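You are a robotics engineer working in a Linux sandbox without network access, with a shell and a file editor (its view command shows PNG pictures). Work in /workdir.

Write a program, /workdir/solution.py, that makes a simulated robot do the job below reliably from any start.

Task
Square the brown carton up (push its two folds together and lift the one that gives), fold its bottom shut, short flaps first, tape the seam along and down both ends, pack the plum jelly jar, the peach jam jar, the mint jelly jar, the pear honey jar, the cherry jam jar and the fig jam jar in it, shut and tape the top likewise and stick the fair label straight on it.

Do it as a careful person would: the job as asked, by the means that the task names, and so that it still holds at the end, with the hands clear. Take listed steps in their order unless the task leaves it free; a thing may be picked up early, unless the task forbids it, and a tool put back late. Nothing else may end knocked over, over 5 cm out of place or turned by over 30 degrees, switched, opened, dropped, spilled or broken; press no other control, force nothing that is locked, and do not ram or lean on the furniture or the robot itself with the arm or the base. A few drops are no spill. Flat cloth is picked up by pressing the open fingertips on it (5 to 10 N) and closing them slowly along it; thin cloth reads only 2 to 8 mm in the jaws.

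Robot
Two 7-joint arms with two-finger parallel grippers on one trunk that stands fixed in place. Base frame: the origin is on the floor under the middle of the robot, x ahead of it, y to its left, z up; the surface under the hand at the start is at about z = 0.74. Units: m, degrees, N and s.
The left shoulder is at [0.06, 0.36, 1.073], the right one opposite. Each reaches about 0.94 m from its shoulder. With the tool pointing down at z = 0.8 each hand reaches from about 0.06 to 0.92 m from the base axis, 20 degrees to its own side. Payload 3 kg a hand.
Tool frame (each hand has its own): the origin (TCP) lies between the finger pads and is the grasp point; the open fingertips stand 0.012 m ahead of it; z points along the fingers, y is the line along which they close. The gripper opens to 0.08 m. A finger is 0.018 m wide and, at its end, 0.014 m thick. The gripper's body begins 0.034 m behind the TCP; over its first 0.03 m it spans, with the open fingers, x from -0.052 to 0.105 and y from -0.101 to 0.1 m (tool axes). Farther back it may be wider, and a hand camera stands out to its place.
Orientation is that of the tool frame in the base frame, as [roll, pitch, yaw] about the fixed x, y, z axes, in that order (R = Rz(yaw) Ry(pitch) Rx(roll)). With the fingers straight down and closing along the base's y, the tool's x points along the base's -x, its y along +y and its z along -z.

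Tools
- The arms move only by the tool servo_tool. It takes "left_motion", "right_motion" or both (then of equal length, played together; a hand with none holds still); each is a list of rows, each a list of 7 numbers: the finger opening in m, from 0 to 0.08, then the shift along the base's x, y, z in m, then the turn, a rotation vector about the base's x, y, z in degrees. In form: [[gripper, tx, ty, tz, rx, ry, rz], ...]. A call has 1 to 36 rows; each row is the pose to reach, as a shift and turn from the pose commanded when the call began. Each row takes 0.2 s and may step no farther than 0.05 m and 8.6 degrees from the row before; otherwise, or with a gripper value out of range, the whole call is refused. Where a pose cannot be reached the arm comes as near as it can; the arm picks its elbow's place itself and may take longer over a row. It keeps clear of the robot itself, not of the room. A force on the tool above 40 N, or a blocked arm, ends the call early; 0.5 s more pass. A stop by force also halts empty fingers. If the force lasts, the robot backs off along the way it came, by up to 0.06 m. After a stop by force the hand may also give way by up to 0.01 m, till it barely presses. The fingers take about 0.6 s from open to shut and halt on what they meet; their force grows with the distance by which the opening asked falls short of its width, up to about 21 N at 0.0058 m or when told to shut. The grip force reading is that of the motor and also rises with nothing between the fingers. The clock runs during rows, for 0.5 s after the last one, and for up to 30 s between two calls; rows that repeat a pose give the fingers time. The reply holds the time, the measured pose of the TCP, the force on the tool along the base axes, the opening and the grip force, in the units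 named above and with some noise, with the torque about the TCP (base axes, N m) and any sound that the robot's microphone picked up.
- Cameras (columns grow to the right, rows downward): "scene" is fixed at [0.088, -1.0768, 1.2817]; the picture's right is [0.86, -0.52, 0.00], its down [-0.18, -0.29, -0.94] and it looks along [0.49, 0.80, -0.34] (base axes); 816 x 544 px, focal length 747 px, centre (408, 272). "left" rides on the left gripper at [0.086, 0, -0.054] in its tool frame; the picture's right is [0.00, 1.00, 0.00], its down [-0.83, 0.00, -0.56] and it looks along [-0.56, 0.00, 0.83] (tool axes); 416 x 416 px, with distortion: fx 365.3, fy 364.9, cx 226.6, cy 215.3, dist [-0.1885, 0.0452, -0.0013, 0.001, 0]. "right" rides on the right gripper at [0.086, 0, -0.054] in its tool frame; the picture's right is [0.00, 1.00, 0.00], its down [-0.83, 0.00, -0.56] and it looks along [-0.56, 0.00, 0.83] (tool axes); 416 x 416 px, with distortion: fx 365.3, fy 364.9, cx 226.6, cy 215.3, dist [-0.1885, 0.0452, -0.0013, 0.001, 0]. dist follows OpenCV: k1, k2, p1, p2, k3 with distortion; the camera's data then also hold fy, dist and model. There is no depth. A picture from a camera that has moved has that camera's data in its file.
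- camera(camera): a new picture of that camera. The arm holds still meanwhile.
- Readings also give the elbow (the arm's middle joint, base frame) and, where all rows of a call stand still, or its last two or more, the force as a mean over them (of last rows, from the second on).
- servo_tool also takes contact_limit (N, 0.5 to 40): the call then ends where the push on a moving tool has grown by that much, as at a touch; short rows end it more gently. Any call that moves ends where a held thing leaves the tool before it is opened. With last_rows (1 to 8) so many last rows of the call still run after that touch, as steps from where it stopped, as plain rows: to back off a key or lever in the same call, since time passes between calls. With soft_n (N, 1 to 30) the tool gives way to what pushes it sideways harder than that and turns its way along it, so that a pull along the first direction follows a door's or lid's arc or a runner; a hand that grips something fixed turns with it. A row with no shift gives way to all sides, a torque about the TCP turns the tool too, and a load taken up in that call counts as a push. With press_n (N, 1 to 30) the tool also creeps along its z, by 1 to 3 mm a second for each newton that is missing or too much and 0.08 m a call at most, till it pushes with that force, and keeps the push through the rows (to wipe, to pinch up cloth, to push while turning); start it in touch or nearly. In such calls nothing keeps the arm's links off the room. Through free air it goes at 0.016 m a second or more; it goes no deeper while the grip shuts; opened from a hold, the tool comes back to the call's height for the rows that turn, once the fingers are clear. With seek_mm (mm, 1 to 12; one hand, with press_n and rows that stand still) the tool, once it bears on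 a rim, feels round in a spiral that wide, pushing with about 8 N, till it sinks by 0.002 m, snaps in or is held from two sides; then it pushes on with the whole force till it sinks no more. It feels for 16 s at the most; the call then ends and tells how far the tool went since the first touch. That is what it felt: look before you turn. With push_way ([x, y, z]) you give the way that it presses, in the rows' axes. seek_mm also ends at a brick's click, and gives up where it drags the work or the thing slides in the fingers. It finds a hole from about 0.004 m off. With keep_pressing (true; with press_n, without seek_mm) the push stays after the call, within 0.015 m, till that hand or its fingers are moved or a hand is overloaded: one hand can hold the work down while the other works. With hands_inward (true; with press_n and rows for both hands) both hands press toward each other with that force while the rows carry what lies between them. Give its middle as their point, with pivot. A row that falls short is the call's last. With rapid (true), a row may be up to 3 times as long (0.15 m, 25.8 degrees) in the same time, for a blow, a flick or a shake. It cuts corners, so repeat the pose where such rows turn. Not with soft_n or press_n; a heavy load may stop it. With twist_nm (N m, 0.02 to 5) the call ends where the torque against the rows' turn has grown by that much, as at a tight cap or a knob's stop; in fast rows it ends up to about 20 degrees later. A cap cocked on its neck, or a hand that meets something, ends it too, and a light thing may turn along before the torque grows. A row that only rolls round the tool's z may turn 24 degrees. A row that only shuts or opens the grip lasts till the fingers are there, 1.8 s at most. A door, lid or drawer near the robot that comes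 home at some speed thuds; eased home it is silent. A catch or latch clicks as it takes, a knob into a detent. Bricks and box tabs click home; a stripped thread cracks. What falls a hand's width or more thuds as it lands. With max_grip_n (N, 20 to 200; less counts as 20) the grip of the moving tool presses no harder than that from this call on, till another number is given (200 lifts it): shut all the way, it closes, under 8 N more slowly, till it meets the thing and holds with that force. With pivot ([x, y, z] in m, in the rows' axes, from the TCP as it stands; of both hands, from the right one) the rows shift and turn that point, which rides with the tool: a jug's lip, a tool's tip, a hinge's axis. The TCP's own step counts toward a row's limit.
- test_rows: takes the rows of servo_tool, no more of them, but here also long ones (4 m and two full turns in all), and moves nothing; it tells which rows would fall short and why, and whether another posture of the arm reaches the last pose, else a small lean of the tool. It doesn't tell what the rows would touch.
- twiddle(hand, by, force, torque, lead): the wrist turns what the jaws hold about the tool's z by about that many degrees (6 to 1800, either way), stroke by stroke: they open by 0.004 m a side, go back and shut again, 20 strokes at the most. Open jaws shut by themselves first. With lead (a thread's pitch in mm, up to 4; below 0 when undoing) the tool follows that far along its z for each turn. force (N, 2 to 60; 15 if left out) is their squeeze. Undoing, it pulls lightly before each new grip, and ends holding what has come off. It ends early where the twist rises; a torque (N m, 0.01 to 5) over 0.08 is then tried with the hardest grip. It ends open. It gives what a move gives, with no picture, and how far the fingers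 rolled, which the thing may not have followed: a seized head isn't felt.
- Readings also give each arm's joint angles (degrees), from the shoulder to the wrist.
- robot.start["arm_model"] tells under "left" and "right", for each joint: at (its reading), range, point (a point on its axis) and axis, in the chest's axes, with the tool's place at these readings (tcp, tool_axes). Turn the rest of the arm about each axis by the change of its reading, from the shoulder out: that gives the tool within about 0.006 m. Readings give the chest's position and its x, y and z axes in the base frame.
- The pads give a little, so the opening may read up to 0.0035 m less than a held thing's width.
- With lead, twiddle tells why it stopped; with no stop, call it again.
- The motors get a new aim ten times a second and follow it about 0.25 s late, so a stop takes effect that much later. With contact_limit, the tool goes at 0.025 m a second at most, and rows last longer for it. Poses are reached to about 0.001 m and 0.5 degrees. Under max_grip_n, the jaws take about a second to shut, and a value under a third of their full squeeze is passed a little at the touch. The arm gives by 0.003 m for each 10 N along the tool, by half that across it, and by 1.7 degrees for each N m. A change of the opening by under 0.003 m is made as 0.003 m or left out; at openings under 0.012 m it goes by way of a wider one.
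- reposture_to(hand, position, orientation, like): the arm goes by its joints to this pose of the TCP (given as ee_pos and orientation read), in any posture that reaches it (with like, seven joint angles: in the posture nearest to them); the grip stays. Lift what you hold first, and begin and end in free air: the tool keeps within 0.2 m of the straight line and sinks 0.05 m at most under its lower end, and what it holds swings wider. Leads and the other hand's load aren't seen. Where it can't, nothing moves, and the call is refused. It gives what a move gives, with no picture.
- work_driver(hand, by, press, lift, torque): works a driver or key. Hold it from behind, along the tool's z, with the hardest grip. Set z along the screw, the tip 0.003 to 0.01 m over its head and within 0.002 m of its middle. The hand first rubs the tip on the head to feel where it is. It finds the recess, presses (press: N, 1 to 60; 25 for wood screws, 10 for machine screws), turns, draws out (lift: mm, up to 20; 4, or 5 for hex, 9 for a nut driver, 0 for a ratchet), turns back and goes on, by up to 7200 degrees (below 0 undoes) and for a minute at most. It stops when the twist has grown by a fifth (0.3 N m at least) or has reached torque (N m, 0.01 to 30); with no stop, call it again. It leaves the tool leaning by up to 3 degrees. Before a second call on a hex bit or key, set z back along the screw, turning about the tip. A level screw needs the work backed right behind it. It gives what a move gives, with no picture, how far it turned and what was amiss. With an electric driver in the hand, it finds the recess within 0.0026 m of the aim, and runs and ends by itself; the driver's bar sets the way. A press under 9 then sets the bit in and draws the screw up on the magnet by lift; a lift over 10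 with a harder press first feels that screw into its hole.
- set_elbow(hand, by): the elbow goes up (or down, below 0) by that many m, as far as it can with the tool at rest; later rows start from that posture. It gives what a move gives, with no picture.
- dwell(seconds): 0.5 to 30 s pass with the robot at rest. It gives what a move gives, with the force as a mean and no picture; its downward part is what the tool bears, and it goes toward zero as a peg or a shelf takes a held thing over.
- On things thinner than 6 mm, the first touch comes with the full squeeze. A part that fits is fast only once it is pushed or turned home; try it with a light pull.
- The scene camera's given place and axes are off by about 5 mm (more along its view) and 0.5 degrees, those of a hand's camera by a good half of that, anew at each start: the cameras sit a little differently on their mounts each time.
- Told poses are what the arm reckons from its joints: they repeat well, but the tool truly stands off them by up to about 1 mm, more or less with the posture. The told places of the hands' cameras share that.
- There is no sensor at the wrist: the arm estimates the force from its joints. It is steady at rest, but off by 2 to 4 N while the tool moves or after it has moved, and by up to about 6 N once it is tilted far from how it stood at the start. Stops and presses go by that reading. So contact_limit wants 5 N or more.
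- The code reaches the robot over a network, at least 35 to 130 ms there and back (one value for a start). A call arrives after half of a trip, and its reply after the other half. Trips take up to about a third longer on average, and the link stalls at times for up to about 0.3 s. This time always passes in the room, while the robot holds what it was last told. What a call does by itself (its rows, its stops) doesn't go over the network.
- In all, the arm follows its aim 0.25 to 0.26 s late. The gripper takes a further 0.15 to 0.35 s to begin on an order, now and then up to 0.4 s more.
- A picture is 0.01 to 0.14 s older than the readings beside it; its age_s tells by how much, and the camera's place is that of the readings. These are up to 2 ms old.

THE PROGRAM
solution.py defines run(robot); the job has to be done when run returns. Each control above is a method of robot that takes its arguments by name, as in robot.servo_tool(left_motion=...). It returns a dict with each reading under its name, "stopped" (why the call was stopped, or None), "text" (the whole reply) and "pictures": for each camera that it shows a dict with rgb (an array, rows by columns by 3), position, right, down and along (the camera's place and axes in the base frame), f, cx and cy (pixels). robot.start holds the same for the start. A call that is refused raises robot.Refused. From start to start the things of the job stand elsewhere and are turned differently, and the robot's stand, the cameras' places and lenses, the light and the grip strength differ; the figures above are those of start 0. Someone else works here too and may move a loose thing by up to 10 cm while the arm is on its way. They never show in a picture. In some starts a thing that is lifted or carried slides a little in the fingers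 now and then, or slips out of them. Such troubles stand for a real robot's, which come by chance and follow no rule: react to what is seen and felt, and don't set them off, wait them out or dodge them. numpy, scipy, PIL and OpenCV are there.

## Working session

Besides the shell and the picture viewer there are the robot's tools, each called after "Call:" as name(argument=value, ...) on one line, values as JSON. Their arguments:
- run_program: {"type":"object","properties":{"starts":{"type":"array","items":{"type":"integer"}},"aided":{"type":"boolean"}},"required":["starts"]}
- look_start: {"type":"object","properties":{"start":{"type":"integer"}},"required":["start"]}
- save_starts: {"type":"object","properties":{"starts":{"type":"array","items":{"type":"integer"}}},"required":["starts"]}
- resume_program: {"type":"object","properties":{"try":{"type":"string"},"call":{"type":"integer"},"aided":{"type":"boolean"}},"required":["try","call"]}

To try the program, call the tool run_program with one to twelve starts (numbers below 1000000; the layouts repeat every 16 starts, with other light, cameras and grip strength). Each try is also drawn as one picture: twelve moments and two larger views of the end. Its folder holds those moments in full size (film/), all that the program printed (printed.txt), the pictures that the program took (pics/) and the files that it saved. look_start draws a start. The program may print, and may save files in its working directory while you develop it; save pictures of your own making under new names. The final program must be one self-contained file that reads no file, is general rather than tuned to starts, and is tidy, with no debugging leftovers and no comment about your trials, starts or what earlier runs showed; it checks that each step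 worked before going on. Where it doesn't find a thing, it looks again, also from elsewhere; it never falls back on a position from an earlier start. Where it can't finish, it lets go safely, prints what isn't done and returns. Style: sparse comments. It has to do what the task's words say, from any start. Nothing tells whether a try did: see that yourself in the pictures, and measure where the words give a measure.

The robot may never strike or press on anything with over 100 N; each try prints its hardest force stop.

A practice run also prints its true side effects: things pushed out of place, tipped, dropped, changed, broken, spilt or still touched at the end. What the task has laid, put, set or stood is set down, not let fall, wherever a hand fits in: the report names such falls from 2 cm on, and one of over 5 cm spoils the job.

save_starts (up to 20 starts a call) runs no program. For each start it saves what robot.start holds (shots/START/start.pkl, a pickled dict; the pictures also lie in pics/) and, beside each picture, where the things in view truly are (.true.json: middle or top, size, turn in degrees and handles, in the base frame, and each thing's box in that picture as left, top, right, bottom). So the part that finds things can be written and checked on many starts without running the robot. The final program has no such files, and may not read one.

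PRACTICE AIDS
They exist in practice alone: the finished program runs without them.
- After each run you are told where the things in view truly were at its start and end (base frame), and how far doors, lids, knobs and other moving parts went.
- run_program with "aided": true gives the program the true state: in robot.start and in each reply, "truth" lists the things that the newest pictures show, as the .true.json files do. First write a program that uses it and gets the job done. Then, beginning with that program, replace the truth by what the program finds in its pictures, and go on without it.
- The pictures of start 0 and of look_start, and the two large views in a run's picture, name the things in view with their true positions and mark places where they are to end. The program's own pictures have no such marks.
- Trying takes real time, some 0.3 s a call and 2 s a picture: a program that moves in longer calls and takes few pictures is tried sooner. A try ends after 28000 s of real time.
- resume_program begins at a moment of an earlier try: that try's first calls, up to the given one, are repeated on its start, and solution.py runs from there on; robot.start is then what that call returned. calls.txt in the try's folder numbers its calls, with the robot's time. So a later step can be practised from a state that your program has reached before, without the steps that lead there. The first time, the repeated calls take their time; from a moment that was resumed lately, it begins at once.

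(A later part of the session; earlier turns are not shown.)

```bash
cd /workdir; cat src/d_arms.py src/e_poses.py
```

```text
# ---------------------------------------------------------------- moving
# A pose is (position, axes, opening); an item that is None or left out stays as it is.


def raised(pose, by):
    return (pose[0] + by * Z, *pose[1:])


def sweep(start, end, by=7.0):
    return np.linspace(start, end, math.ceil(abs(end - start) / by) + 1)[1:]


def lean(out, deg):
    """Fingers down, with the wrist leaning to the side where the camera is."""
    return tool(-Z * cosd(deg) - out * sind(deg), out)


def touch(point, R, normal, opening, side=None):
    """Pose whose fingertips, or only the one on the given side, lie against a face at the point."""
    y = 0.0 if side is None else np.sign(R[:, 1] @ side) * (opening / 2 + 0.007)
    wide = opening / 2 + 0.014 if side is None else 0.007
    stand_off = 0.009 * abs(R[:, 0] @ normal) + wide * abs(R[:, 1] @ normal)
    return point + stand_off * normal - R @ vec(0, y, 0.012), R, opening


def looking_at(point, yaw, distance):
    """Fingers down, with the camera looking at the point from the direction yaw."""
    R = tool(-Z, heading(yaw))
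    return point + R @ (distance * vec(0.562, 0, -0.827) - vec(0.086, 0, -0.054)), R


class Arms:
    def __init__(self, robot):
        self.robot, self.state, self.heard = robot, robot.start, ""
        self.aim = {h: self.pose(h) for h in HANDS}
        self.grip = {h: float(np.clip(self.opening(h), 0, 0.08)) for h in HANDS}
        self.gain = dict.fromkeys(HANDS)
        self.mount = {h: np.zeros(6) for h in HANDS}

    def pose(self, h):
        axes = Rotation.from_euler("xyz", self.state[h + "_orientation"], degrees=True).as_matrix()
        return np.array(self.state[h + "_ee_pos"], float), axes

    def force(self, h):
        return np.array(self.state[h + "_ft_force"], float)

    def opening(self, h):
        return self.state[h + "_opening"]

    def trace(self, ways, step, deg):
        """Small steps through the poses, in time with each other for both hands."""
        paths = {h: [(*self.aim[h], self.grip[h])] for h in ways}
        for k in range(max(map(len, ways.values()))):
            legs = {}
            for h, way in ways.items():
                start, asked = paths[h][-1], (*way[min(k, len(way) - 1)], None, None)
                legs[h] = start, [old if new is None else new for old, new in zip(start, asked)]
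            count = math.ceil(max(max(np.linalg.norm(b[0] - a[0]) / step, angle_between(b[1], a[1]) / deg, 1)
                                  for a, b in legs.values()))
            for h, (a, b) in legs.items():
                spin = Rotation.from_matrix(b[1] @ a[1].T).as_rotvec()
                paths[h] += [(a[0] + (b[0] - a[0]) * t, Rotation.from_rotvec(spin * t).as_matrix() @ a[1], b[2])
                             for t in np.linspace(0, 1, count + 1)[1:]]
        return {h: path[1:] for h, path in paths.items()}

    def rows(self, paths):
        return {h + "_motion": [[float(g), *map(float, p - self.aim[h][0]),
                                 *map(float, Rotation.from_matrix(R @ self.aim[h][1].T).as_rotvec(degrees=True))]
                                for p, R, g in path] for h, path in paths.items()}

    def move(self, ways, step=0.045, deg=8.0, **options):
        paths, self.heard = self.trace(ways, step, deg), ""
        for first in range(0, max(map(len, paths.values())), 36):
            part = {h: path[first:first + 36] for h, path in paths.items()}
            self.state = self.robot.servo_tool(**self.rows(part), **options)
            lines = self.state["text"].split("\n")
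            self.heard += "".join(line for line in lines if "heard" in line)
            trouble = self.state["stopped"] or next((line for line in lines if "out of reach" in line), None)
            for h, path in part.items():
                self.aim[h], self.grip[h] = self.pose(h) if trouble else path[-1][:2], path[-1][2]
            if trouble:
                raise Failed(trouble)

    def go(self, h, *way, **options):
        self.move({h: way}, **options)

    def both(self, way, **options):
        self.move({h: way(h) for h in HANDS}, **options)

    def shut(self, h):
        self.go(h, (None, None, 0.0))
        return self.opening(h)

    def wait(self, seconds):
        self.state = self.robot.dwell(seconds=seconds)

    def reposture(self, h, pose, like):
        angles = Rotation.from_matrix(pose[1]).as_euler("xyz", degrees=True)
        self.state = self.robot.reposture_to(hand=h, position=pose[0].tolist(), orientation=angles.tolist(),
                                             like=[float(q) for q in like])
        self.aim[h] = self.pose(h)
        if np.linalg.norm(self.aim[h][0] - pose[0]) > 0.02:
            raise Failed("the arm didn't reach its new posture")

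    def look(self, h):
        view = View(self.robot.camera(camera=h)["pictures"][h], self.gain[h], self.mount[h])
        self.gain[h] = view.gain
        return view


# ---------------------------------------------------------------- poses on the carton

ROLLER = 0.012
GUN_GRIP = vec(0.033, 0, -0.004)
GUN_ROLLER = vec(0.208, -0.034, 0)
# The gun is gripped at the tilt at which its handle rests against the hand, so that it cannot sag.
GUN_TILT = 16


def pinch(hinge, along, out, bend, opening=None):
    """Pose that holds a long flap by its faces; it runs from the hinge along, and faces out."""
    z = -(along * cosd(bend) + out * sind(bend))
    y = out * cosd(bend) - along * sind(bend)
    return hinge - 0.055 * z, np.column_stack([np.cross(y, z), y, z]), opening


def nip(tips, ahead, pitch, opening=None):
    """Pose with one finger above the other, pointing ahead and down to the given point."""
    z, y = ahead * cosd(pitch) - Z * sind(pitch), Z * cosd(pitch) + ahead * sind(pitch)
    return tips - 0.012 * z, np.column_stack([np.cross(y, z), y, z]), opening


class Sleeve:
    """The carton lying on a long wall: x runs through it, away from the robot, and y to the left fold."""

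    def __init__(self, p):
        self.origin, self.axes, self.corner = vec(p[0], p[1], TABLE), turn(Z, p[2] + 90), p[3]

    def at(self, x, y, z):
        return self.origin + self.axes @ vec(x, y, z)

    def edge(self, point, R, opening):
        """Pose with the camera-side edge of the fingertips at the point."""
        return point - self.axes @ R @ vec(0.009, 0, 0.012), self.axes @ R, opening

    def fold(self, h, y, z, tilt):
        inward = -SIDE[h] * Y
        return self.edge(self.at(0, y, z), tool(inward * sind(tilt) - Z * cosd(tilt), inward), 0.04)

    def left_fold(self, gap, tilt=6):
        return self.fold("left", LONG / 2 + gap, 0.0025 + 0.00004 * (tilt - 6), tilt)

    def right_fold(self, gap, corner=1):
        return self.fold("right", -LONG / 2 - SHORT * cosd(corner) - gap, BOARD + SHORT * sind(corner), 12)

    def right_wall(self, corner, gap=0.0):
        up, out = vec(-cosd(corner), sind(corner)), vec(-sind(corner), -cosd(corner))
        below = -up if corner > 78 else vec(sind(12), -cosd(12))
        y, z = vec(-LONG / 2 - gap, BOARD) + SHORT * up + BOARD * out + 0.015 * below
        return self.fold("right", y, z, 12)

    def lower_flap(self, back, above):
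        tip = self.at(-HIGH / 2 - FLAP + 0.007 - back, -0.03, BOARD + above)
        return self.edge(tip, turn(Y, -58) @ DOWN, 0.07)

    def upper_flap(self):
        hinge = self.at(-HIGH / 2, -SHORT * cosd(self.corner), 1.5 * BOARD + SHORT * sind(self.corner))
        return pinch(hinge, -self.axes[:, 0], Z, 8, 0.06)


class Box:
    """The standing carton: l runs along its seam, away from the robot, n to the left, z up from its rim.

    A flap's angle is 0 when it stands straight up and 90 when it is shut."""

    def __init__(self, p, upright):
        self.origin, self.yaw = vec(p[0], p[1], rim_height(upright)), p[2]
        self.l, self.n = heading(p[2]), heading(p[2] + 90)

    def at(self, l, n, z):
        return self.origin + l * self.l + n * self.n + z * Z

    def flap(self, out, angle, r, off):
        """A point r from the hinge and off the middle of the board, and the flap's outward normal."""
        half, drop = (HALF_N, 0) if abs(out @ self.n) > 0.5 else (HALF_L, 0.004)
        normal = out * cosd(angle) + Z * sind(angle)
        hinge = self.at(0, 0, -drop) + (half - BOARD / 2) * out
        return hinge + r * (Z * cosd(angle) - out * sind(angle)) + off * normal, normal

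    def pinch(self, opening=None):
        return pinch(self.at(0, HALF_N - BOARD / 2, 0), Z, self.n, 2, opening)

    def push_short(self, h, angle, gap=0.0):
        out = -SIDE[h] * self.l
        r = np.interp(angle, (0, 50, 90, 130), (0.052, 0.042, 0.028, 0.026))
        R = turn(np.cross(Z, out), np.interp(angle, (0, 60), (-4, 8))) @ lean(SIDE[h] * self.n, 10)
        point, normal = self.flap(out, angle, r, BOARD / 2 + gap)
        return touch(point, R, normal, 0.08, -out)

    def pull_short(self, h, angle, gap=0.0):
        """The outer finger takes a spread short flap by its edge, then by its face, near the hand's own side."""
        out, aside = -SIDE[h] * self.l, SIDE[h] * self.n
        R, opening = lean(aside, 15), 0.08
        if h == "right":
            R, opening = turn(self.n, np.interp(angle, (-60, 20), (-6, 0))) @ R, 0.045
        if angle < 0:
            edge = self.flap(out, angle, FLAP, BOARD / 2)[0]
            return touch(edge + 0.013 * R[:, 2] + gap * out + 0.048 * aside, R, out, opening, out)
        point, normal = self.flap(out, angle, 0.061, BOARD / 2 + gap)
        return touch(point + 0.048 * aside, R, normal, opening, out)

    def push_long(self, h, angle, gap=0.0, tilt=24):
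        out = SIDE[h] * self.n
        R = lean(out, tilt)
        if angle < -tilt:
            edge = self.flap(out, angle, FLAP, BOARD / 2)[0]
            return touch(edge + 0.016 * R[:, 2] + gap * R[:, 0], R, R[:, 0], 0.06)
        point, normal = self.flap(out, angle, 0.056, BOARD / 2 + gap)
        return touch(point, R, normal, 0.06)

    def spread_long(self, h, angle, gap=0.0):
        out = SIDE[h] * self.n
        point, normal = self.flap(out, angle, 0.054, -BOARD / 2 - gap - 0.004 * (angle > -5))
        return touch(point, lean(out, 10), -normal, 0.06)

    def spread_short(self, h, angle, gap=0.0):
        out = -SIDE[h] * self.l
        R, opening = lean(SIDE[h] * self.n, 12), 0.06
        if h == "right":
            R, opening = turn(self.n, np.interp(angle, (-45, 0), (-12, -3))) @ R, 0.036
        point, normal = self.flap(out, angle, 0.05, -BOARD / 2 - gap)
        return touch(point, R, -normal, opening, -out)

    def clamp(self, angle, press=0.0):
        """One fingertip on each long flap near the robot's end; the jaws close along the flaps' arcs."""
        point = self.flap(self.n, angle, 0.056, BOARD / 2)[0] - self.origin
        opening = np.clip(2 * point @ self.n, 0.03, 0.08)
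        return touch(self.at(-0.072, 0, point[2] - press), lean(-self.l, 12), Z, opening)

    def steady(self, above):
        return touch(self.at(0, 0.056, BOARD / 2 + above), lean(self.n, 38), Z, 0.07)

    def roller(self, l, z, swing):
        """Pose of the hand that holds the gun's roller there; at swing 0 the gun hangs straight down."""
        x, across = self.l * sind(swing) - Z * cosd(swing), -self.n
        gun = np.column_stack([x, np.cross(across, x), across])
        return self.at(l, 0, z) + gun @ (GUN_GRIP - GUN_ROLLER), gun @ turn(Y, -GUN_TILT) @ DOWN

    def squeeze(self, h, roll, height, gap):
        """The fingertips on a long wall, rolled about the axis across the carton."""
        out, tilt = SIDE[h] * self.n, 9 * cosd(roll)
        R = turn(self.n, roll) @ tool(-out * cosd(tilt) - Z * sind(tilt), -Z)
        return touch(vec(*self.origin[:2], TABLE + height) + (HALF_N + gap) * out, R, out, 0.08)
```

```bash
cd /workdir; cat -n src/f_job.py
```

```text
     1	
     2	
     3	# ---------------------------------------------------------------- the job
     4	
     5	# Where the carton is worked on (x, y, yaw), chosen so that both arms reach all round it.
     6	FLAT_PLACE = vec(0.70, -0.05, -90)
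     7	WORK_PLACE = vec(0.68, -0.10, -8)
     8	LANDING_PLACE = vec(0.68, -0.145, -8)
     9	ASIDE = {"left": vec(0.58, 0.32, 1.1), "right": vec(0.58, -0.45, 1.1)}
    10	PARKING = {"left": ((0.76, 0.68, 0.60), (0.52, 0.555)), "right": ((0.745, 0.67, 0.595), (-0.72, -0.755))}
    11	# Plum, peach, mint, pear, cherry, fig.
    12	JAMS = np.array([(0.39, 0.31, 0.30), (0.57, 0.32, 0.11), (0.26, 0.53, 0.21),
    13	                 (0.45, 0.39, 0.15), (0.62, 0.22, 0.16), (0.49, 0.33, 0.18)])
    14	# Hand, l, n and the hand's yaw for which its fingers fit between the jars.
    15	SLOTS = (("left", 0, -0.038, 90), ("left", 0, 0.038, 90), ("left", -0.056, -0.028, 132),
    16	         ("right", -0.056, 0.028, 228), ("right", 0.056, 0.028, 132), ("right", 0.056, -0.028, 228))
    17	NEUTRAL = {"left": (5, 10, 5, 105, 0, 60, -20), "right": (0, 5, 5, 110, 0, 60, -20)}
    18	FLAP_POSTURE = (67, 31, -25, 121, -125, 51, 74)
    19	SQUEEZE_POSTURE = {"left": (2, 60, 15, 78, 70, 78, -135), "right": (-25, 40, 28, 119, 92, 60, -158)}
    20	LABEL_POSTURE = (0, 45, 10, 100, -110, 28, 20)
    21	
    22	
    23	def need(condition, trouble):
    24	    if not condition:
    25	        raise Failed(trouble)
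    26	
    27	
    28	class Job(Arms):
    29	    def __init__(self, robot):
    30	        super().__init__(robot)
    31	        self.held = {}
    32	        self.lying = self.standing = self.gun = self.label = self.spots = None
    33	        self.packed = 0
    34	
    35	    def let_go(self):
    36	        """Puts down what the hands hold and takes them up and away."""
    37	        for h in ("right", "left"):
    38	            try:
    39	                if h in self.held and self.opening(h) > 0.001 and not self.grip[h]:
    40	                    self.go(h, raised(self.aim[h], 0.1), step=0.03)
    41	                    self.put_down(h, *self.held[h])
    42	                self.held.pop(h, None)
    43	                p, R = self.aim[h]
    44	                self.go(h, (p, R, max(self.grip[h], min(self.opening(h) + 0.015, 0.08))), (p - 0.05 * R[:, 2],))
    45	                self.go(h, raised(self.aim[h], np.clip(1.08 - self.aim[h][0][2], 0, 0.25)))
    46	            except (Failed, self.robot.Refused):
    47	                self.held.pop(h, None)
    48	        for h in HANDS:
    49	            try:
    50	                self.reposture(h, (ASIDE[h], DOWN), NEUTRAL[h])
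    51	            except (Failed, self.robot.Refused):
    52	                pass
    53	
    54	    def put_down(self, h, pose, height, opening):
    55	        self.go(h, raised(pose, height), raised(pose, 0.02), step=0.04)
    56	        self.go(h, pose, step=0.007)
    57	        self.go(h, (None, None, opening))
    58	        self.held.pop(h, None)
    59	        self.go(h, raised(pose, 0.025), step=0.0125)
    60	        self.go(h, raised(pose, min(height, 0.15)))
    61	
    62	    # ------------------------------------------------------------ looking
    63	
    64	    def scan(self, h):
    65	        """Views of the hand's side of the table from more and more places."""
    66	        for x, y, z in ((0.6, 0.3, 1.16), (0.6, 0.5, 1.16), (0.6, 0.12, 1.16), (0.7, 0.35, 1.1), (0.52, 0.4, 1.1)):
    67	            self.go(h, (vec(x, SIDE[h] * y - 0.05, z), DOWN, 0.08))
    68	            yield self.look(h)
    69	
    70	    def search(self, h, finder, name):
    71	        for view in self.scan(h):
    72	            found = finder(view)
    73	            if found is not None:
    74	                return found
    75	        raise Failed(f"the {name} isn't in sight")
    76	
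    77	    def survey_jars(self, count):
    78	        """Lids of the jars that stand on the table, from left to right."""
    79	        lids = []
    80	        for views in zip(*map(self.scan, HANDS)):
    81	            for lid in [lid for view in views for lid in find_lids(view)]:
    82	                inside = self.standing is not None and apart(lid, self.standing) < 0.11
    83	                if not inside and all(apart(lid, other) > 0.03 for other in lids):
    84	                    lids.append(lid)
    85	            if len(lids) >= count:
    86	                return sorted(lids, key=lambda lid: -lid[1])
    87	        raise Failed("not all jars are in sight")
    88	
    89	    def overlook(self, point):
    90	        """Both cameras look at the point from the robot's side, and again from elsewhere if asked."""
    91	        for yaw, distance in ((125, 0.48), (100, 0.55), (145, 0.58)):
    92	            self.both(lambda h: [(*looking_at(point, SIDE[h] * yaw, distance), 0.08)])
    93	            yield [self.look(h) for h in HANDS]
    94	
    95	    def see_sleeve(self, *corners):
    96	        middle = vec(0.7, -0.1, TABLE + 0.04) if self.lying is None else Sleeve(self.lying).at(0, -0.05, 0.05)
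    97	        for views in self.overlook(middle):
    98	            if corners:
    99	                guesses = [np.r_[self.lying[:3], corner] for corner in corners]
   100	                found = find_carton(views, lying_shape, guesses, (0.015, 0.015, 5, 12))
   101	            else:
   102	                found = find_flat_carton(views)
   103	            if found is not None:
   104	                self.lying = found
   105	                return Sleeve(found)
   106	        raise Failed("the carton isn't in sight")
   107	
   108	    def see_box(self, upright, *flaps):
   109	        """flaps: pairs of angles that the short and the long upper flaps may have."""
   110	        guesses = [np.r_[self.standing[:3], 90, short, short, long, long] for short, long in flaps]
   111	        for views in self.overlook(vec(*self.standing[:2], rim_height(upright) - 0.025)):
   112	            found = find_carton(views, lambda p: standing_shape(p, upright), guesses, (0.015, 0.015, 5, 3, 8, 8, 8, 8))
   113	            if found is not None:
   114	                self.standing = found
   115	                return Box(found, upright)
   116	        raise Failed("the carton isn't in sight")
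   117	
   118	    # ------------------------------------------------------------ jars
   119	
   120	    def take_jar(self, h, lid, R, depth):
   121	        self.go(h, (lid + 0.13 * Z, R, 0.074), (lid + 0.06 * Z,))
   122	        seen = lid_centre(self.look(h), lid)
   123	        need(seen is not None and apart(seen, lid) < 0.013, "a jar isn't where it was")
   124	        self.go(h, (seen + 0.025 * Z,), (seen - depth * Z,), step=0.018)
   125	        width = self.shut(h)
   126	        self.held[h] = ((seen - depth * Z, R), 0.12, 0.074)
   127	        need(0.046 < width < 0.056, "the fingers missed a jar")
   128	        return width
   129	
   130	    def park_jars(self):
   131	        """Makes room round the carton."""
   132	        lids = self.survey_jars(6)
   133	        self.label = self.search("left", find_label, "label")
   134	        self.gun = self.search("right", find_gun, "tape gun")
   135	        fixtures = feeder_shape(self.label) + gun_shape(self.gun)
   136	        if self.spots is None:
   137	            rows = {h: [[vec(x, y, LID) for x in xs] for y in ys] for h, (xs, ys) in PARKING.items()}
   138	            self.spots = {h: max(rows[h], key=lambda row: min([0.07] + [room(p, fixtures) for p in row])) for h in HANDS}
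   139	        for h, own in zip(HANDS, (lids[:3], lids[3:])):
   140	            loose = sorted((j for j in own if all(apart(j, p) > 0.02 for p in self.spots[h])), key=lambda j: j[0])
   141	            free = [p for p in self.spots[h] if all(apart(j, p) > 0.02 for j in own)]
   142	            while loose:
   143	                lid, spot = loose.pop(0), free.pop(0)
   144	                near = fixtures + [drum(j, 0.026, 0) for j in loose]
   145	                yaw = max(range(-90, 91, 15), key=lambda a: min(
   146	                    0.018, *(room(lid + s * heading(a + 90), near) for s in (0.044, -0.044))) - 1e-5 * abs(a))
   147	                R = turn(Y, -np.clip(220 * (apart(lid, (0.06, 0.36 * SIDE[h])) - 0.76), 0, 28)) @ DOWN
   148	                self.take_jar(h, lid, turn(Z, yaw) @ R, 0.007)
   149	                self.go(h, raised(self.aim[h], 0.1))
   150	                self.put_down(h, (spot - 0.0065 * Z, R), 0.1, 0.074)
   151	
   152	    def calibrate(self):
   153	        """Finds how the hand cameras sit by looking at the parked jars from several sides."""
   154	        sightings = {h: [] for h in HANDS}
   155	        for yaw, distance in ((180, 0.22), (110, 0.24), (120, 0.45), (180, 0.45), (230, 0.42), (235, 0.24)):
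   156	            self.both(lambda h: [(*looking_at(self.spots[h][1], SIDE[h] * yaw, distance), 0.08)])
   157	            for h in HANDS:
   158	                view = self.look(h)
   159	                seen = [lid_centre(view, spot) for spot in self.spots[h]]
   160	                sightings[h] += [(view, k, view.project(lid)) for k, lid in enumerate(seen) if lid is not None]
   161	        self.both(lambda h: [raised(self.aim[h], 0.1), (ASIDE[h], DOWN)])
   162	        for h in HANDS:
   163	            need(len(sightings[h]) >= 10, "the parked jars aren't in sight")
   164	            self.mount[h], misfit = camera_mount(sightings[h], self.spots[h])
   165	            need(misfit < 5, "the views of the parked jars don't agree")
   166	
   167	    def pack(self):
   168	        box = self.see_box(True, (-60, -65))
   169	        self.both(lambda h: [(ASIDE[h], DOWN)])
   170	        waiting = self.name_jars(self.survey_jars(6 - self.packed))
   171	        for lid, (h, l, n, yaw) in zip(waiting, SLOTS[self.packed:]):
   172	            other = HANDS[h == "left"]
   173	            if apart(self.aim[other][0], box.origin) < 0.33:
   174	                self.go(other, (ASIDE[other], DOWN))
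   175	            width = self.take_jar(h, lid, DOWN, 0.003)
   176	            self.go(h, raised(self.aim[h], 0.15))
   177	            floor = TABLE + BOARD + (0.0042 if l else 0.0002)
   178	            place = vec(*box.at(l, n, 0)[:2], floor + 0.062)
   179	            self.put_down(h, (place, tool(-Z, heading(box.yaw + yaw))), 0.15, width + 0.007)
   180	            self.packed += 1
   181	        self.go("right", (*looking_at(vec(*box.origin[:2], LID), box.yaw + 200, 0.36), 0.08))
   182	
   183	    def name_jars(self, lids):
   184	        """The jars in the order of the list, each hand's by their colours."""
   185	        ordered = []
   186	        for h, jams in zip(HANDS, (JAMS[:3], JAMS[3:])):
   187	            own = lids[len(ordered):][:sum(slot[0] == h for slot in SLOTS[self.packed:])]
   188	            if len(own) > 1:
   189	                self.go(h, looking_at(np.mean(own, 0) - 0.03 * Z, SIDE[h] * 120, 0.3))
   190	                view = self.look(h)
   191	                colours = np.array([jam_colour(view, lid) for lid in own])
   192	                order = min(permutations(range(len(own))), key=lambda o: np.sum((colours[list(o)] - jams[-len(own):]) ** 2))
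   193	                own = [own[k] for k in order]
   194	            ordered += own
   195	        return ordered
   196	
   197	    # ------------------------------------------------------------ squaring up
   198	
   199	    def slide_flat(self):
   200	        for depth in (0.002, 0.003, 0.004, 0.005):
   201	            sleeve = self.see_sleeve()
   202	            if apart(self.lying, FLAT_PLACE) < 0.012 and abs(self.lying[2] - FLAT_PLACE[2]) < 5:
   203	                return
   204	            start, end = [(s.at(0, -SHORT / 2, 0.0235 - depth), s.axes @ DOWN, 0.08)
   205	                          for s in (sleeve, Sleeve(np.r_[FLAT_PLACE, 2]))]
   206	            self.move({"left": [(ASIDE["left"], DOWN)], "right": [raised(start, 0.2), raised(start, 0.025)]})
   207	            self.go("right", start, step=0.01)
   208	            self.go("right", end, step=0.015, deg=4)
   209	            self.go("right", raised(end, 0.1))
   210	            self.lying = np.r_[FLAT_PLACE, 2]
   211	        raise Failed("the flat carton doesn't slide")
   212	
   213	    def open_folds(self, sleeve):
   214	        def folds(gap, up=0.0):
   215	            return {"left": [raised(sleeve.left_fold(gap), up)], "right": [raised(sleeve.right_fold(gap), up)]}
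   216	
   217	        self.move(folds(0.01, 0.1))
   218	        self.move(folds(0.005), step=0.02)
   219	        self.move(folds(-0.005), step=0.003)
   220	        lifts = ((3, 6), (6, 6), (12, 6), (20, 10), (30, 20), (40, 28), (50, 36), (60, 44))
   221	        self.move({"left": [sleeve.left_fold(-0.0075, tilt) for _, tilt in lifts],
   222	                   "right": [sleeve.right_fold(-0.0075, corner) for corner, _ in lifts]}, step=0.005, deg=4)
   223	        self.wait(2)
   224	        self.go("right", *[sleeve.right_fold(0.0004 * (60 - a) - 0.0075, a) for a in (50, 40, 30, 20)], step=0.015)
   225	        clear = sleeve.right_fold(0.025, 20)
   226	        self.move({"left": [raised(sleeve.left_fold(0.008, 44), 0.01), raised(sleeve.left_fold(0.03, 20), 0.2)],
   227	                   "right": [clear, raised(clear, 0.15)]})
   228	
   229	    def overbend(self, sleeve, seconds):
   230	        """Bends the corners well past square, since the card springs back."""
   231	        waiting = sleeve.at(-0.17, 0.12, 0.22), turn(Y, -20) @ DOWN, 0.07
   232	        beside = sleeve.right_wall(sleeve.corner - 3, 0.012)
   233	        self.move({"left": [waiting], "right": [raised(beside, 0.2)]})
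   234	        self.move({"left": [sleeve.lower_flap(0.04, 0.03), sleeve.lower_flap(0, 0.005)], "right": [beside]}, step=0.035)
   235	        self.go("left", sleeve.lower_flap(0, -0.006), step=0.004)
   236	        self.go("right", *map(sleeve.right_wall, sweep(sleeve.corner, 133, 5)))
   237	        self.wait(seconds)
   238	        self.go("right", *map(sleeve.right_wall, sweep(133, 63, 5)), raised(sleeve.right_wall(63, 0.01), 0.12))
   239	        self.go("left", sleeve.lower_flap(0, 0.01), sleeve.lower_flap(0.06, 0.04), step=0.02)
   240	        self.go("left", waiting)
   241	
   242	    def square(self):
   243	        sleeve = self.see_sleeve(2, 25, 90, 50, 70)
   244	        if sleeve.corner < 12:
   245	            self.open_folds(sleeve)
   246	            sleeve = self.see_sleeve(25, 2, 40)
   247	            need(sleeve.corner >= 12, "the folds didn't give")
   248	        for seconds in (9, 14, 25):
   249	            if sleeve.corner > 87:
   250	                return
   251	            self.overbend(sleeve, seconds)
   252	            sleeve = self.see_sleeve(90, 70)
   253	        need(sleeve.corner > 84, "the carton springs back from square")
   254	
   255	    def stand_up(self):
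   256	        """Stands the tube on its top flaps, so that the bottom can be shut from above."""
< truncated lines 257-259 >
...][:, 2], hold[1]), FLAP_POSTURE)
   260	        self.go("left", hold, step=0.03)
   261	        need(0.001 < self.shut("left") < 0.007, "the fingers missed the flap")
   262	        self.go("left", raised(hold[:2], 0.125), raised(goal, 0.06), step=0.02, deg=5)
   263	        self.release_flap(goal)
   264	        self.reposture("left", looking_at(goal[0] - 0.08 * Z, 125, 0.48), NEUTRAL["left"])
   265	
   266	    def release_flap(self, goal):
   267	        self.go("left", goal, step=0.008)
   268	        self.go("left", (None, None, 0.05))
   269	        self.go("left", raised(goal, 0.09))
   270	        self.standing = WORK_PLACE
   271	
   272	    def settle(self, upright):
   273	        """Lifts the carton to the work place by a flap, if it is off it."""
   274	        for _ in range(3):
   275	            box = self.see_box(upright, (0, 0))
   276	            if apart(self.standing, WORK_PLACE) < 0.009 and abs(box.yaw - WORK_PLACE[2]) < 4:
   277	                return box
   278	            hold, goal = box.pinch(0.05), Box(WORK_PLACE, upright).pinch()
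   279	            self.move({"left": [raised(hold, 0.08)], "right": [(ASIDE["right"], DOWN)]})
   280	            self.go("left", hold, step=0.025)
   281	            need(0.001 < self.shut("left") < 0.007, "the fingers missed the flap")
   282	            self.go("left", raised(hold[:2], 0.015), raised(goal, 0.015), step=0.015, deg=4)
   283	            self.release_flap(goal)
   284	        raise Failed("the carton doesn't stay at the work place")
   285	
   286	    # ------------------------------------------------------------ flaps
   287	
   288	    def fold_short(self):
   289	        box = self.settle(False)
   290	        self.both(lambda h: [raised(box.push_short(h, 0, 0.01), 0.07)])
   291	        self.both(lambda h: [box.push_short(h, 0, 0.01)] + [box.push_short(h, a) for a in sweep(0, 120)], step=0.015)
   292	        self.both(lambda h: [(vec(*self.aim[h][0][:2], box.origin[2] - 0.038),)], step=0.004)
   293	        self.wait(9)
   294	        self.both(lambda h: [raised(self.aim[h], 0.15)], step=0.02)
   295	
   296	    def fold_long(self):
   297	        box = self.see_box(False, (90, 0))
   298	        self.both(lambda h: [raised(box.push_long(h, 0, 0.01), 0.07), box.push_long(h, 0, 0.01)])
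   299	        self.both(lambda h: [box.push_long(h, a) for a in sweep(0, 84)], step=0.015, contact_limit=16)
   300	        self.both(lambda h: [box.push_long(h, 92)], step=0.004)
   301	        self.wait(7)
   302	        self.both(lambda h: [box.push_long(h, a) for a in sweep(92, 45)] + [raised(box.push_long(h, 45, 0.01), 0.1)])
   303	
   304	    def turn_over(self):
   305	        box, goal = self.see_box(False, (90, 90)), Box(LANDING_PLACE, True)
   306	        low, high = 0.105, 0.17
   307	        end = HIGH + FLAP + BOARD / 2 - low
   308	        for h in HANDS:
   309	            self.go(h, (box.at(-0.03, 0.2 * SIDE[h], 0.16),))
   310	            self.reposture(h, box.squeeze(h, 0, 0.26, 0.08), SQUEEZE_POSTURE[h])
   311	        self.both(lambda h: [box.squeeze(h, 0, low + 0.01, 0.04), box.squeeze(h, 0, low, 0.008)], step=0.03)
   312	        self.both(lambda h: [box.squeeze(h, 0, low, -0.004)], step=0.003)
   313	        self.both(lambda h: [box.squeeze(h, 0, high, -0.004)], step=0.015)
   314	        self.both(lambda h: [box.squeeze(h, roll, high, -0.004) for roll in sweep(0, 180, 6)])
   315	        self.both(lambda h: [goal.squeeze(h, 180, z, -0.004) for z in (0.15, end + 0.012)], step=0.015, deg=3)
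   316	        self.both(lambda h: [goal.squeeze(h, 180, end, -0.004), goal.squeeze(h, 180, end, 0.012)], step=0.004)
   317	        self.both(lambda h: [goal.squeeze(h, 180, end + 0.05, 0.015), goal.squeeze(h, 180, 0.27, 0.08)], step=0.035)
   318	        self.standing = LANDING_PLACE
   319	        for h in HANDS:
   320	            self.reposture(h, looking_at(goal.origin, SIDE[h] * 125, 0.48), NEUTRAL[h])
   321	
   322	    def spread_flaps(self):
   323	        """Bends the top flaps outward, out of the hands' way."""
   324	        box = self.settle(True)
   325	        for pose, angle in ((box.spread_long, -118), (box.spread_short, -110)):
   326	            self.both(lambda h: [raised(pose(h, 0, 0.008), 0.07)])
   327	            self.both(lambda h: [pose(h, 0, 0.008)] + [pose(h, a) for a in sweep(0, angle)], step=0.018)
   328	            self.wait(6)
   329	            self.both(lambda h: [pose(h, a) for a in sweep(angle, -55, 10)] + [raised(pose(h, -55), 0.12)])
   330	
   331	    def shut_top(self):
   332	        """The left hand keeps both short flaps down until the first long flap lies over them."""
   333	        box = self.see_box(True, (-60, -65))
   334	        start = min(self.standing[4:6]) - 2
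   335	        self.both(lambda h: [raised(box.pull_short(h, start, 0.012), 0.12)])
   336	        self.both(lambda h: [box.pull_short(h, start, 0.012)], step=0.02)
   337	        self.both(lambda h: [box.pull_short(h, a) for a in sweep(start, 40)], step=0.015)
   338	        self.move({"left": [box.pull_short("left", max(a - 28, 40)) for a in sweep(40, 126)],
   339	                   "right": [box.pull_short("right", min(a, 97)) for a in sweep(40, 126)]}, step=0.015)
   340	        for h, angle, reached in (("right", self.standing[7] - 2, 65), ("left", self.standing[6] - 2, -24)):
   341	            p, out, beside = self.aim[h][0], SIDE[h] * box.n, box.push_long(h, angle, 0.014)
   342	            self.go(h, (p + 0.03 * Z + 0.012 * out,), (p + 0.09 * Z + 0.08 * out,), raised(beside, 0.08), beside)
   343	            self.go(h, *[box.push_long(h, a) for a in sweep(angle, reached)], step=0.015)
   344	        self.go("right", *[box.push_long("right", a) for a in sweep(65, 91)], step=0.015)
   345	        self.go("left", *[box.push_long("left", a, tilt=max(24, 18 + 0.15 * a)) for a in sweep(-24, 90)], step=0.015)
   346	        self.wait(7)
   347	        self.both(lambda h: [box.push_long(h, a, tilt=28 + 4 * SIDE[h]) for a in sweep(90, 34, 14)]
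   348	                  + [raised(box.push_long(h, 34, 0.02), 0.08)])
   349	
   350	    # ------------------------------------------------------------ tape
   351	
   352	    def take_gun(self):
   353	        for _ in range(3):
   354	            yaw = turn(Z, self.gun[2])
   355	            hold = vec(*self.gun[:2], TABLE + 0.024) + GUN_GRIP[0] * yaw[:, 0], yaw @ turn(Y, 0.5 - GUN_TILT) @ DOWN
   356	            self.go("right", (hold[0] + 0.25 * Z, yaw @ DOWN, 0.04), (hold[0] + 0.17 * Z,))
   357	            seen = best_fit([self.look("right")], gun_shape, [self.gun], (0.01, 0.01, 4), 0.4)
   358	            steady = seen is not None and apart(seen, self.gun) < 0.001 and abs(seen[2] - self.gun[2]) < 0.7
   359	            self.gun = seen if seen is not None else self.search("right", find_gun, "tape gun")
   360	            if steady:
   361	                break
   362	        self.go("right", raised(hold, 0.03))
   363	        self.go("right", hold, step=0.01)
   364	        width = self.shut("right")
   365	        self.held["right"] = ((hold[0] + 0.001 * Z, hold[1]), 0.25, 0.038)
   366	        need(0.019 < width < 0.025, "the fingers missed the gun's handle")
   367	        self.go("right", raised(hold, 0.25), step=0.03)
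   368	
   369	    def press_until(self, sound, pose, depths):
   370	        for depth in depths:
   371	            self.go("right", pose(depth), step=0.005)
   372	            if sound in self.heard:
   373	                return depth
   374	        return None
   375	
   376	    def tape(self, upright):
   377	        box = self.see_box(upright, (90, 55), (60, 38), (90, 88))
   378	        end, top, low = HALF_L + ROLLER, BOARD / 2 + ROLLER, -0.04
   379	        self.move({"left": [raised(box.clamp(30), 0.08)], "right": [(ASIDE["right"], DOWN)]})
   380	        self.go("left", box.clamp(30, -0.008), step=0.025)
   381	        for angle in (45, 60, 75):
   382	            self.go("left", box.clamp(angle), step=0.005)
   383	        self.go("left", box.clamp(90), box.clamp(90, 0.006), step=0.004)
   384	        self.take_gun()
   385	
   386	        self.go("right", box.roller(end + 0.02, 0.09, 14), step=0.04, deg=7)
   387	        self.go("right", box.roller(end + 0.01, 0, 14), box.roller(end + 0.007, low, 14), step=0.02)
   388	        depth = self.press_until("rip", lambda d: box.roller(end - d, low, 14), np.arange(0.002, 0.021, 0.003))
   389	        need(depth is not None, "the tape doesn't take on the far end")
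   390	        self.go("right", box.roller(end - depth - 0.003, low, 14), box.roller(end - depth - 0.003, -0.006, 16), step=0.005)
   391	        self.go("right", box.roller(end - 0.002, -0.004, 14), box.roller(end - 0.002, top + 0.006, 14),
   392	                box.roller(0.096, top + 0.006, 5), step=0.005, deg=4)
   393	        self.go("right", box.roller(0.096, top - 0.003, 5), step=0.003)
   394	        self.go("right", box.roller(0.05, top - 0.003, 0), step=0.008)
   395	        need(self.opening("right") < 0.0245, "the gun has turned in the fingers")
   396	
   397	        self.go("left", raised(self.aim["left"], 0.03), box.steady(0.03), box.steady(0.004))
   398	        self.go("left", box.steady(-0.007), step=0.004)
   399	        self.go("right", *[box.roller(l, top - 0.003, swing) for l, swing in ((0, 0), (-0.05, 5), (-0.09, 15), (-0.105, 20))],
   400	                step=0.008, deg=3)
   401	        self.go("right", box.roller(-0.106, top + 0.005, 22), box.roller(-end - 0.008, top + 0.002, 45),
   402	                box.roller(-end - 0.008, -0.008, 76), step=0.008, deg=5)
   403	        depth = self.press_until("rip", lambda d: box.roller(d - end, -0.008, 76), np.arange(-0.002, 0.014, 0.003))
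   404	        need(depth is not None, "the tape doesn't take on the near end")
   405	        self.go("right", box.roller(depth + 0.003 - end, low, 76), step=0.004)
   406	        self.go("right", box.roller(depth - 0.003 - end, low, 60), box.roller(depth - 0.003 - end, low, 40), deg=4)
   407	        if "snap" not in self.heard:
   408	            self.press_until("snap", lambda d: box.roller(depth + d - end, low, 38), np.arange(-0.001, 0.012, 0.002))
   409	        self.go("right", box.roller(-end - 0.03, low, 40), step=0.01)
   410	        self.go("right", box.roller(-end - 0.03, 0.05, 30), (vec(0.5, -0.4, box.origin[2] + 0.24),), step=0.03)
   411	        self.go("left", box.steady(0.03), box.steady(0.16))
   412	        self.put_down("right", *self.held["right"])
   413	        self.see_box(upright, (90, 90), (90, 55))
   414	        need(min(self.standing[6:]) > 82, "the tape doesn't hold the flaps")
   415	
   416	    # ------------------------------------------------------------ label
   417	
   418	    def stick_label(self):
   419	        box = Box(self.standing, True)
   420	        self.go("right", (ASIDE["right"], DOWN))
   421	        self.label = self.search("left", find_label, "label")
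   422	        self.go("left", looking_at(vec(*self.label[:2], LABEL_Z), 180, 0.26))
   423	        self.label = find_label(self.look("left"))
   424	        need(self.label is not None, "the label isn't where it was")
   425	        ahead = heading(self.label[2])
   426	
   427	        def feeder(along, up, pitch, opening=None):
   428	            return nip(vec(*self.label[:2], LABEL_Z + up) + along * ahead, ahead, pitch, opening)
   429	
   430	        def carton(along, up, opening=None):
   431	            return nip(box.at(along, 0.034, BOARD / 2 + up), box.l, 40, opening)
   432	
   433	        self.go("left", (feeder(-0.1, 0.15, 40)[0], None, 0.03))
   434	        self.reposture("left", feeder(-0.08, 0.07, 40), LABEL_POSTURE)
   435	        self.go("left", feeder(-0.065, 0.032, 40), feeder(-0.034, 0.0075, 40), step=0.012)
   436	        self.shut("left")
   437	        self.go("left", feeder(-0.036, 0.014, 42), feeder(-0.033, 0.03, 45), feeder(-0.021, 0.06, 45), step=0.005)
   438	        self.go("left", feeder(-0.026, 0.1, 45), step=0.01)
   439	        self.go("left", feeder(-0.04, 0.14, 45), carton(-0.009, 0.12), carton(-0.009, 0.07), step=0.03, deg=6)
   440	        self.go("left", carton(-0.015, 0.055), carton(-0.022, 0.042), carton(-0.028, 0.029), carton(-0.031, 0.019), step=0.005)
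   441	        self.go("left", carton(-0.031, 0.022, 0.008), (), ())
   442	        self.go("left", carton(-0.047, 0.027), carton(-0.061, 0.032), step=0.004)
   443	        self.go("left", carton(-0.09, 0.1), (ASIDE["left"],))
   444	
   445	    def press_label(self):
   446	        box = Box(self.standing, True)
   447	        top = box.origin[2] + BOARD / 2
   448	        self.go("right", (*looking_at(box.at(0, 0.034, 0), box.yaw + 180, 0.28), 0.08))
   449	        label = find_label(self.look("right"), top)
   450	        need(label is not None, "the label isn't on the carton")
   451	        for opening in (0.04, 0.0):
   452	            presses = [(vec(*label[:2], top + 0.012) + along * heading(label[2]), turn(Z, label[2]) @ DOWN, opening)
   453	                       for along in (0.0375, 0.0125, -0.0125, -0.0375)]
   454	            self.go("right", raised(presses[0], 0.02), (), ())
   455	            self.go("right", *[raised(press, z) for press in presses for z in (0.008, -0.0035, -0.0035, -0.0035, 0.008)], step=0.007)
   456	        self.go("right", raised(self.aim["right"], 0.1), (ASIDE["right"], DOWN, 0.08))
   457	        need(abs(label[2] - box.yaw) < 4, "the label is askew")
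   458	
   459	
   460	STEPS = (("making room round the carton", Job.park_jars),
   461	         ("checking the hand cameras", Job.calibrate),
   462	         ("sliding the carton into reach", Job.slide_flat),
   463	         ("squaring the carton", Job.square),
   464	         ("standing it bottom up", Job.stand_up),
   465	         ("folding the short bottom flaps", Job.fold_short),
   466	         ("folding the long bottom flaps", Job.fold_long),
   467	         ("taping the bottom", lambda job: job.tape(False)),
   468	         ("turning the carton over", Job.turn_over),
   469	         ("opening the top", Job.spread_flaps),
   470	         ("packing the jars", Job.pack),
   471	         ("shutting the top", Job.shut_top),
   472	         ("taping the top", lambda job: job.tape(True)),
   473	         ("laying the label", Job.stick_label),
   474	         ("pressing the label on", Job.press_label))
   475	
   476	
   477	def run(robot):
   478	    job = Job(robot)
   479	    for number, (name, step) in enumerate(STEPS):
   480	        for _ in range(4):
   481	            try:
   482	                step(job)
   483	                break
   484	            except (Failed, robot.Refused) as trouble:
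   485	                print(f"Trouble in {name}: {trouble}")
   486	                job.let_go()
   487	        else:
   488	            print("Not done: " + ", ".join(name for name, _ in STEPS[number:]))
   489	            return
```

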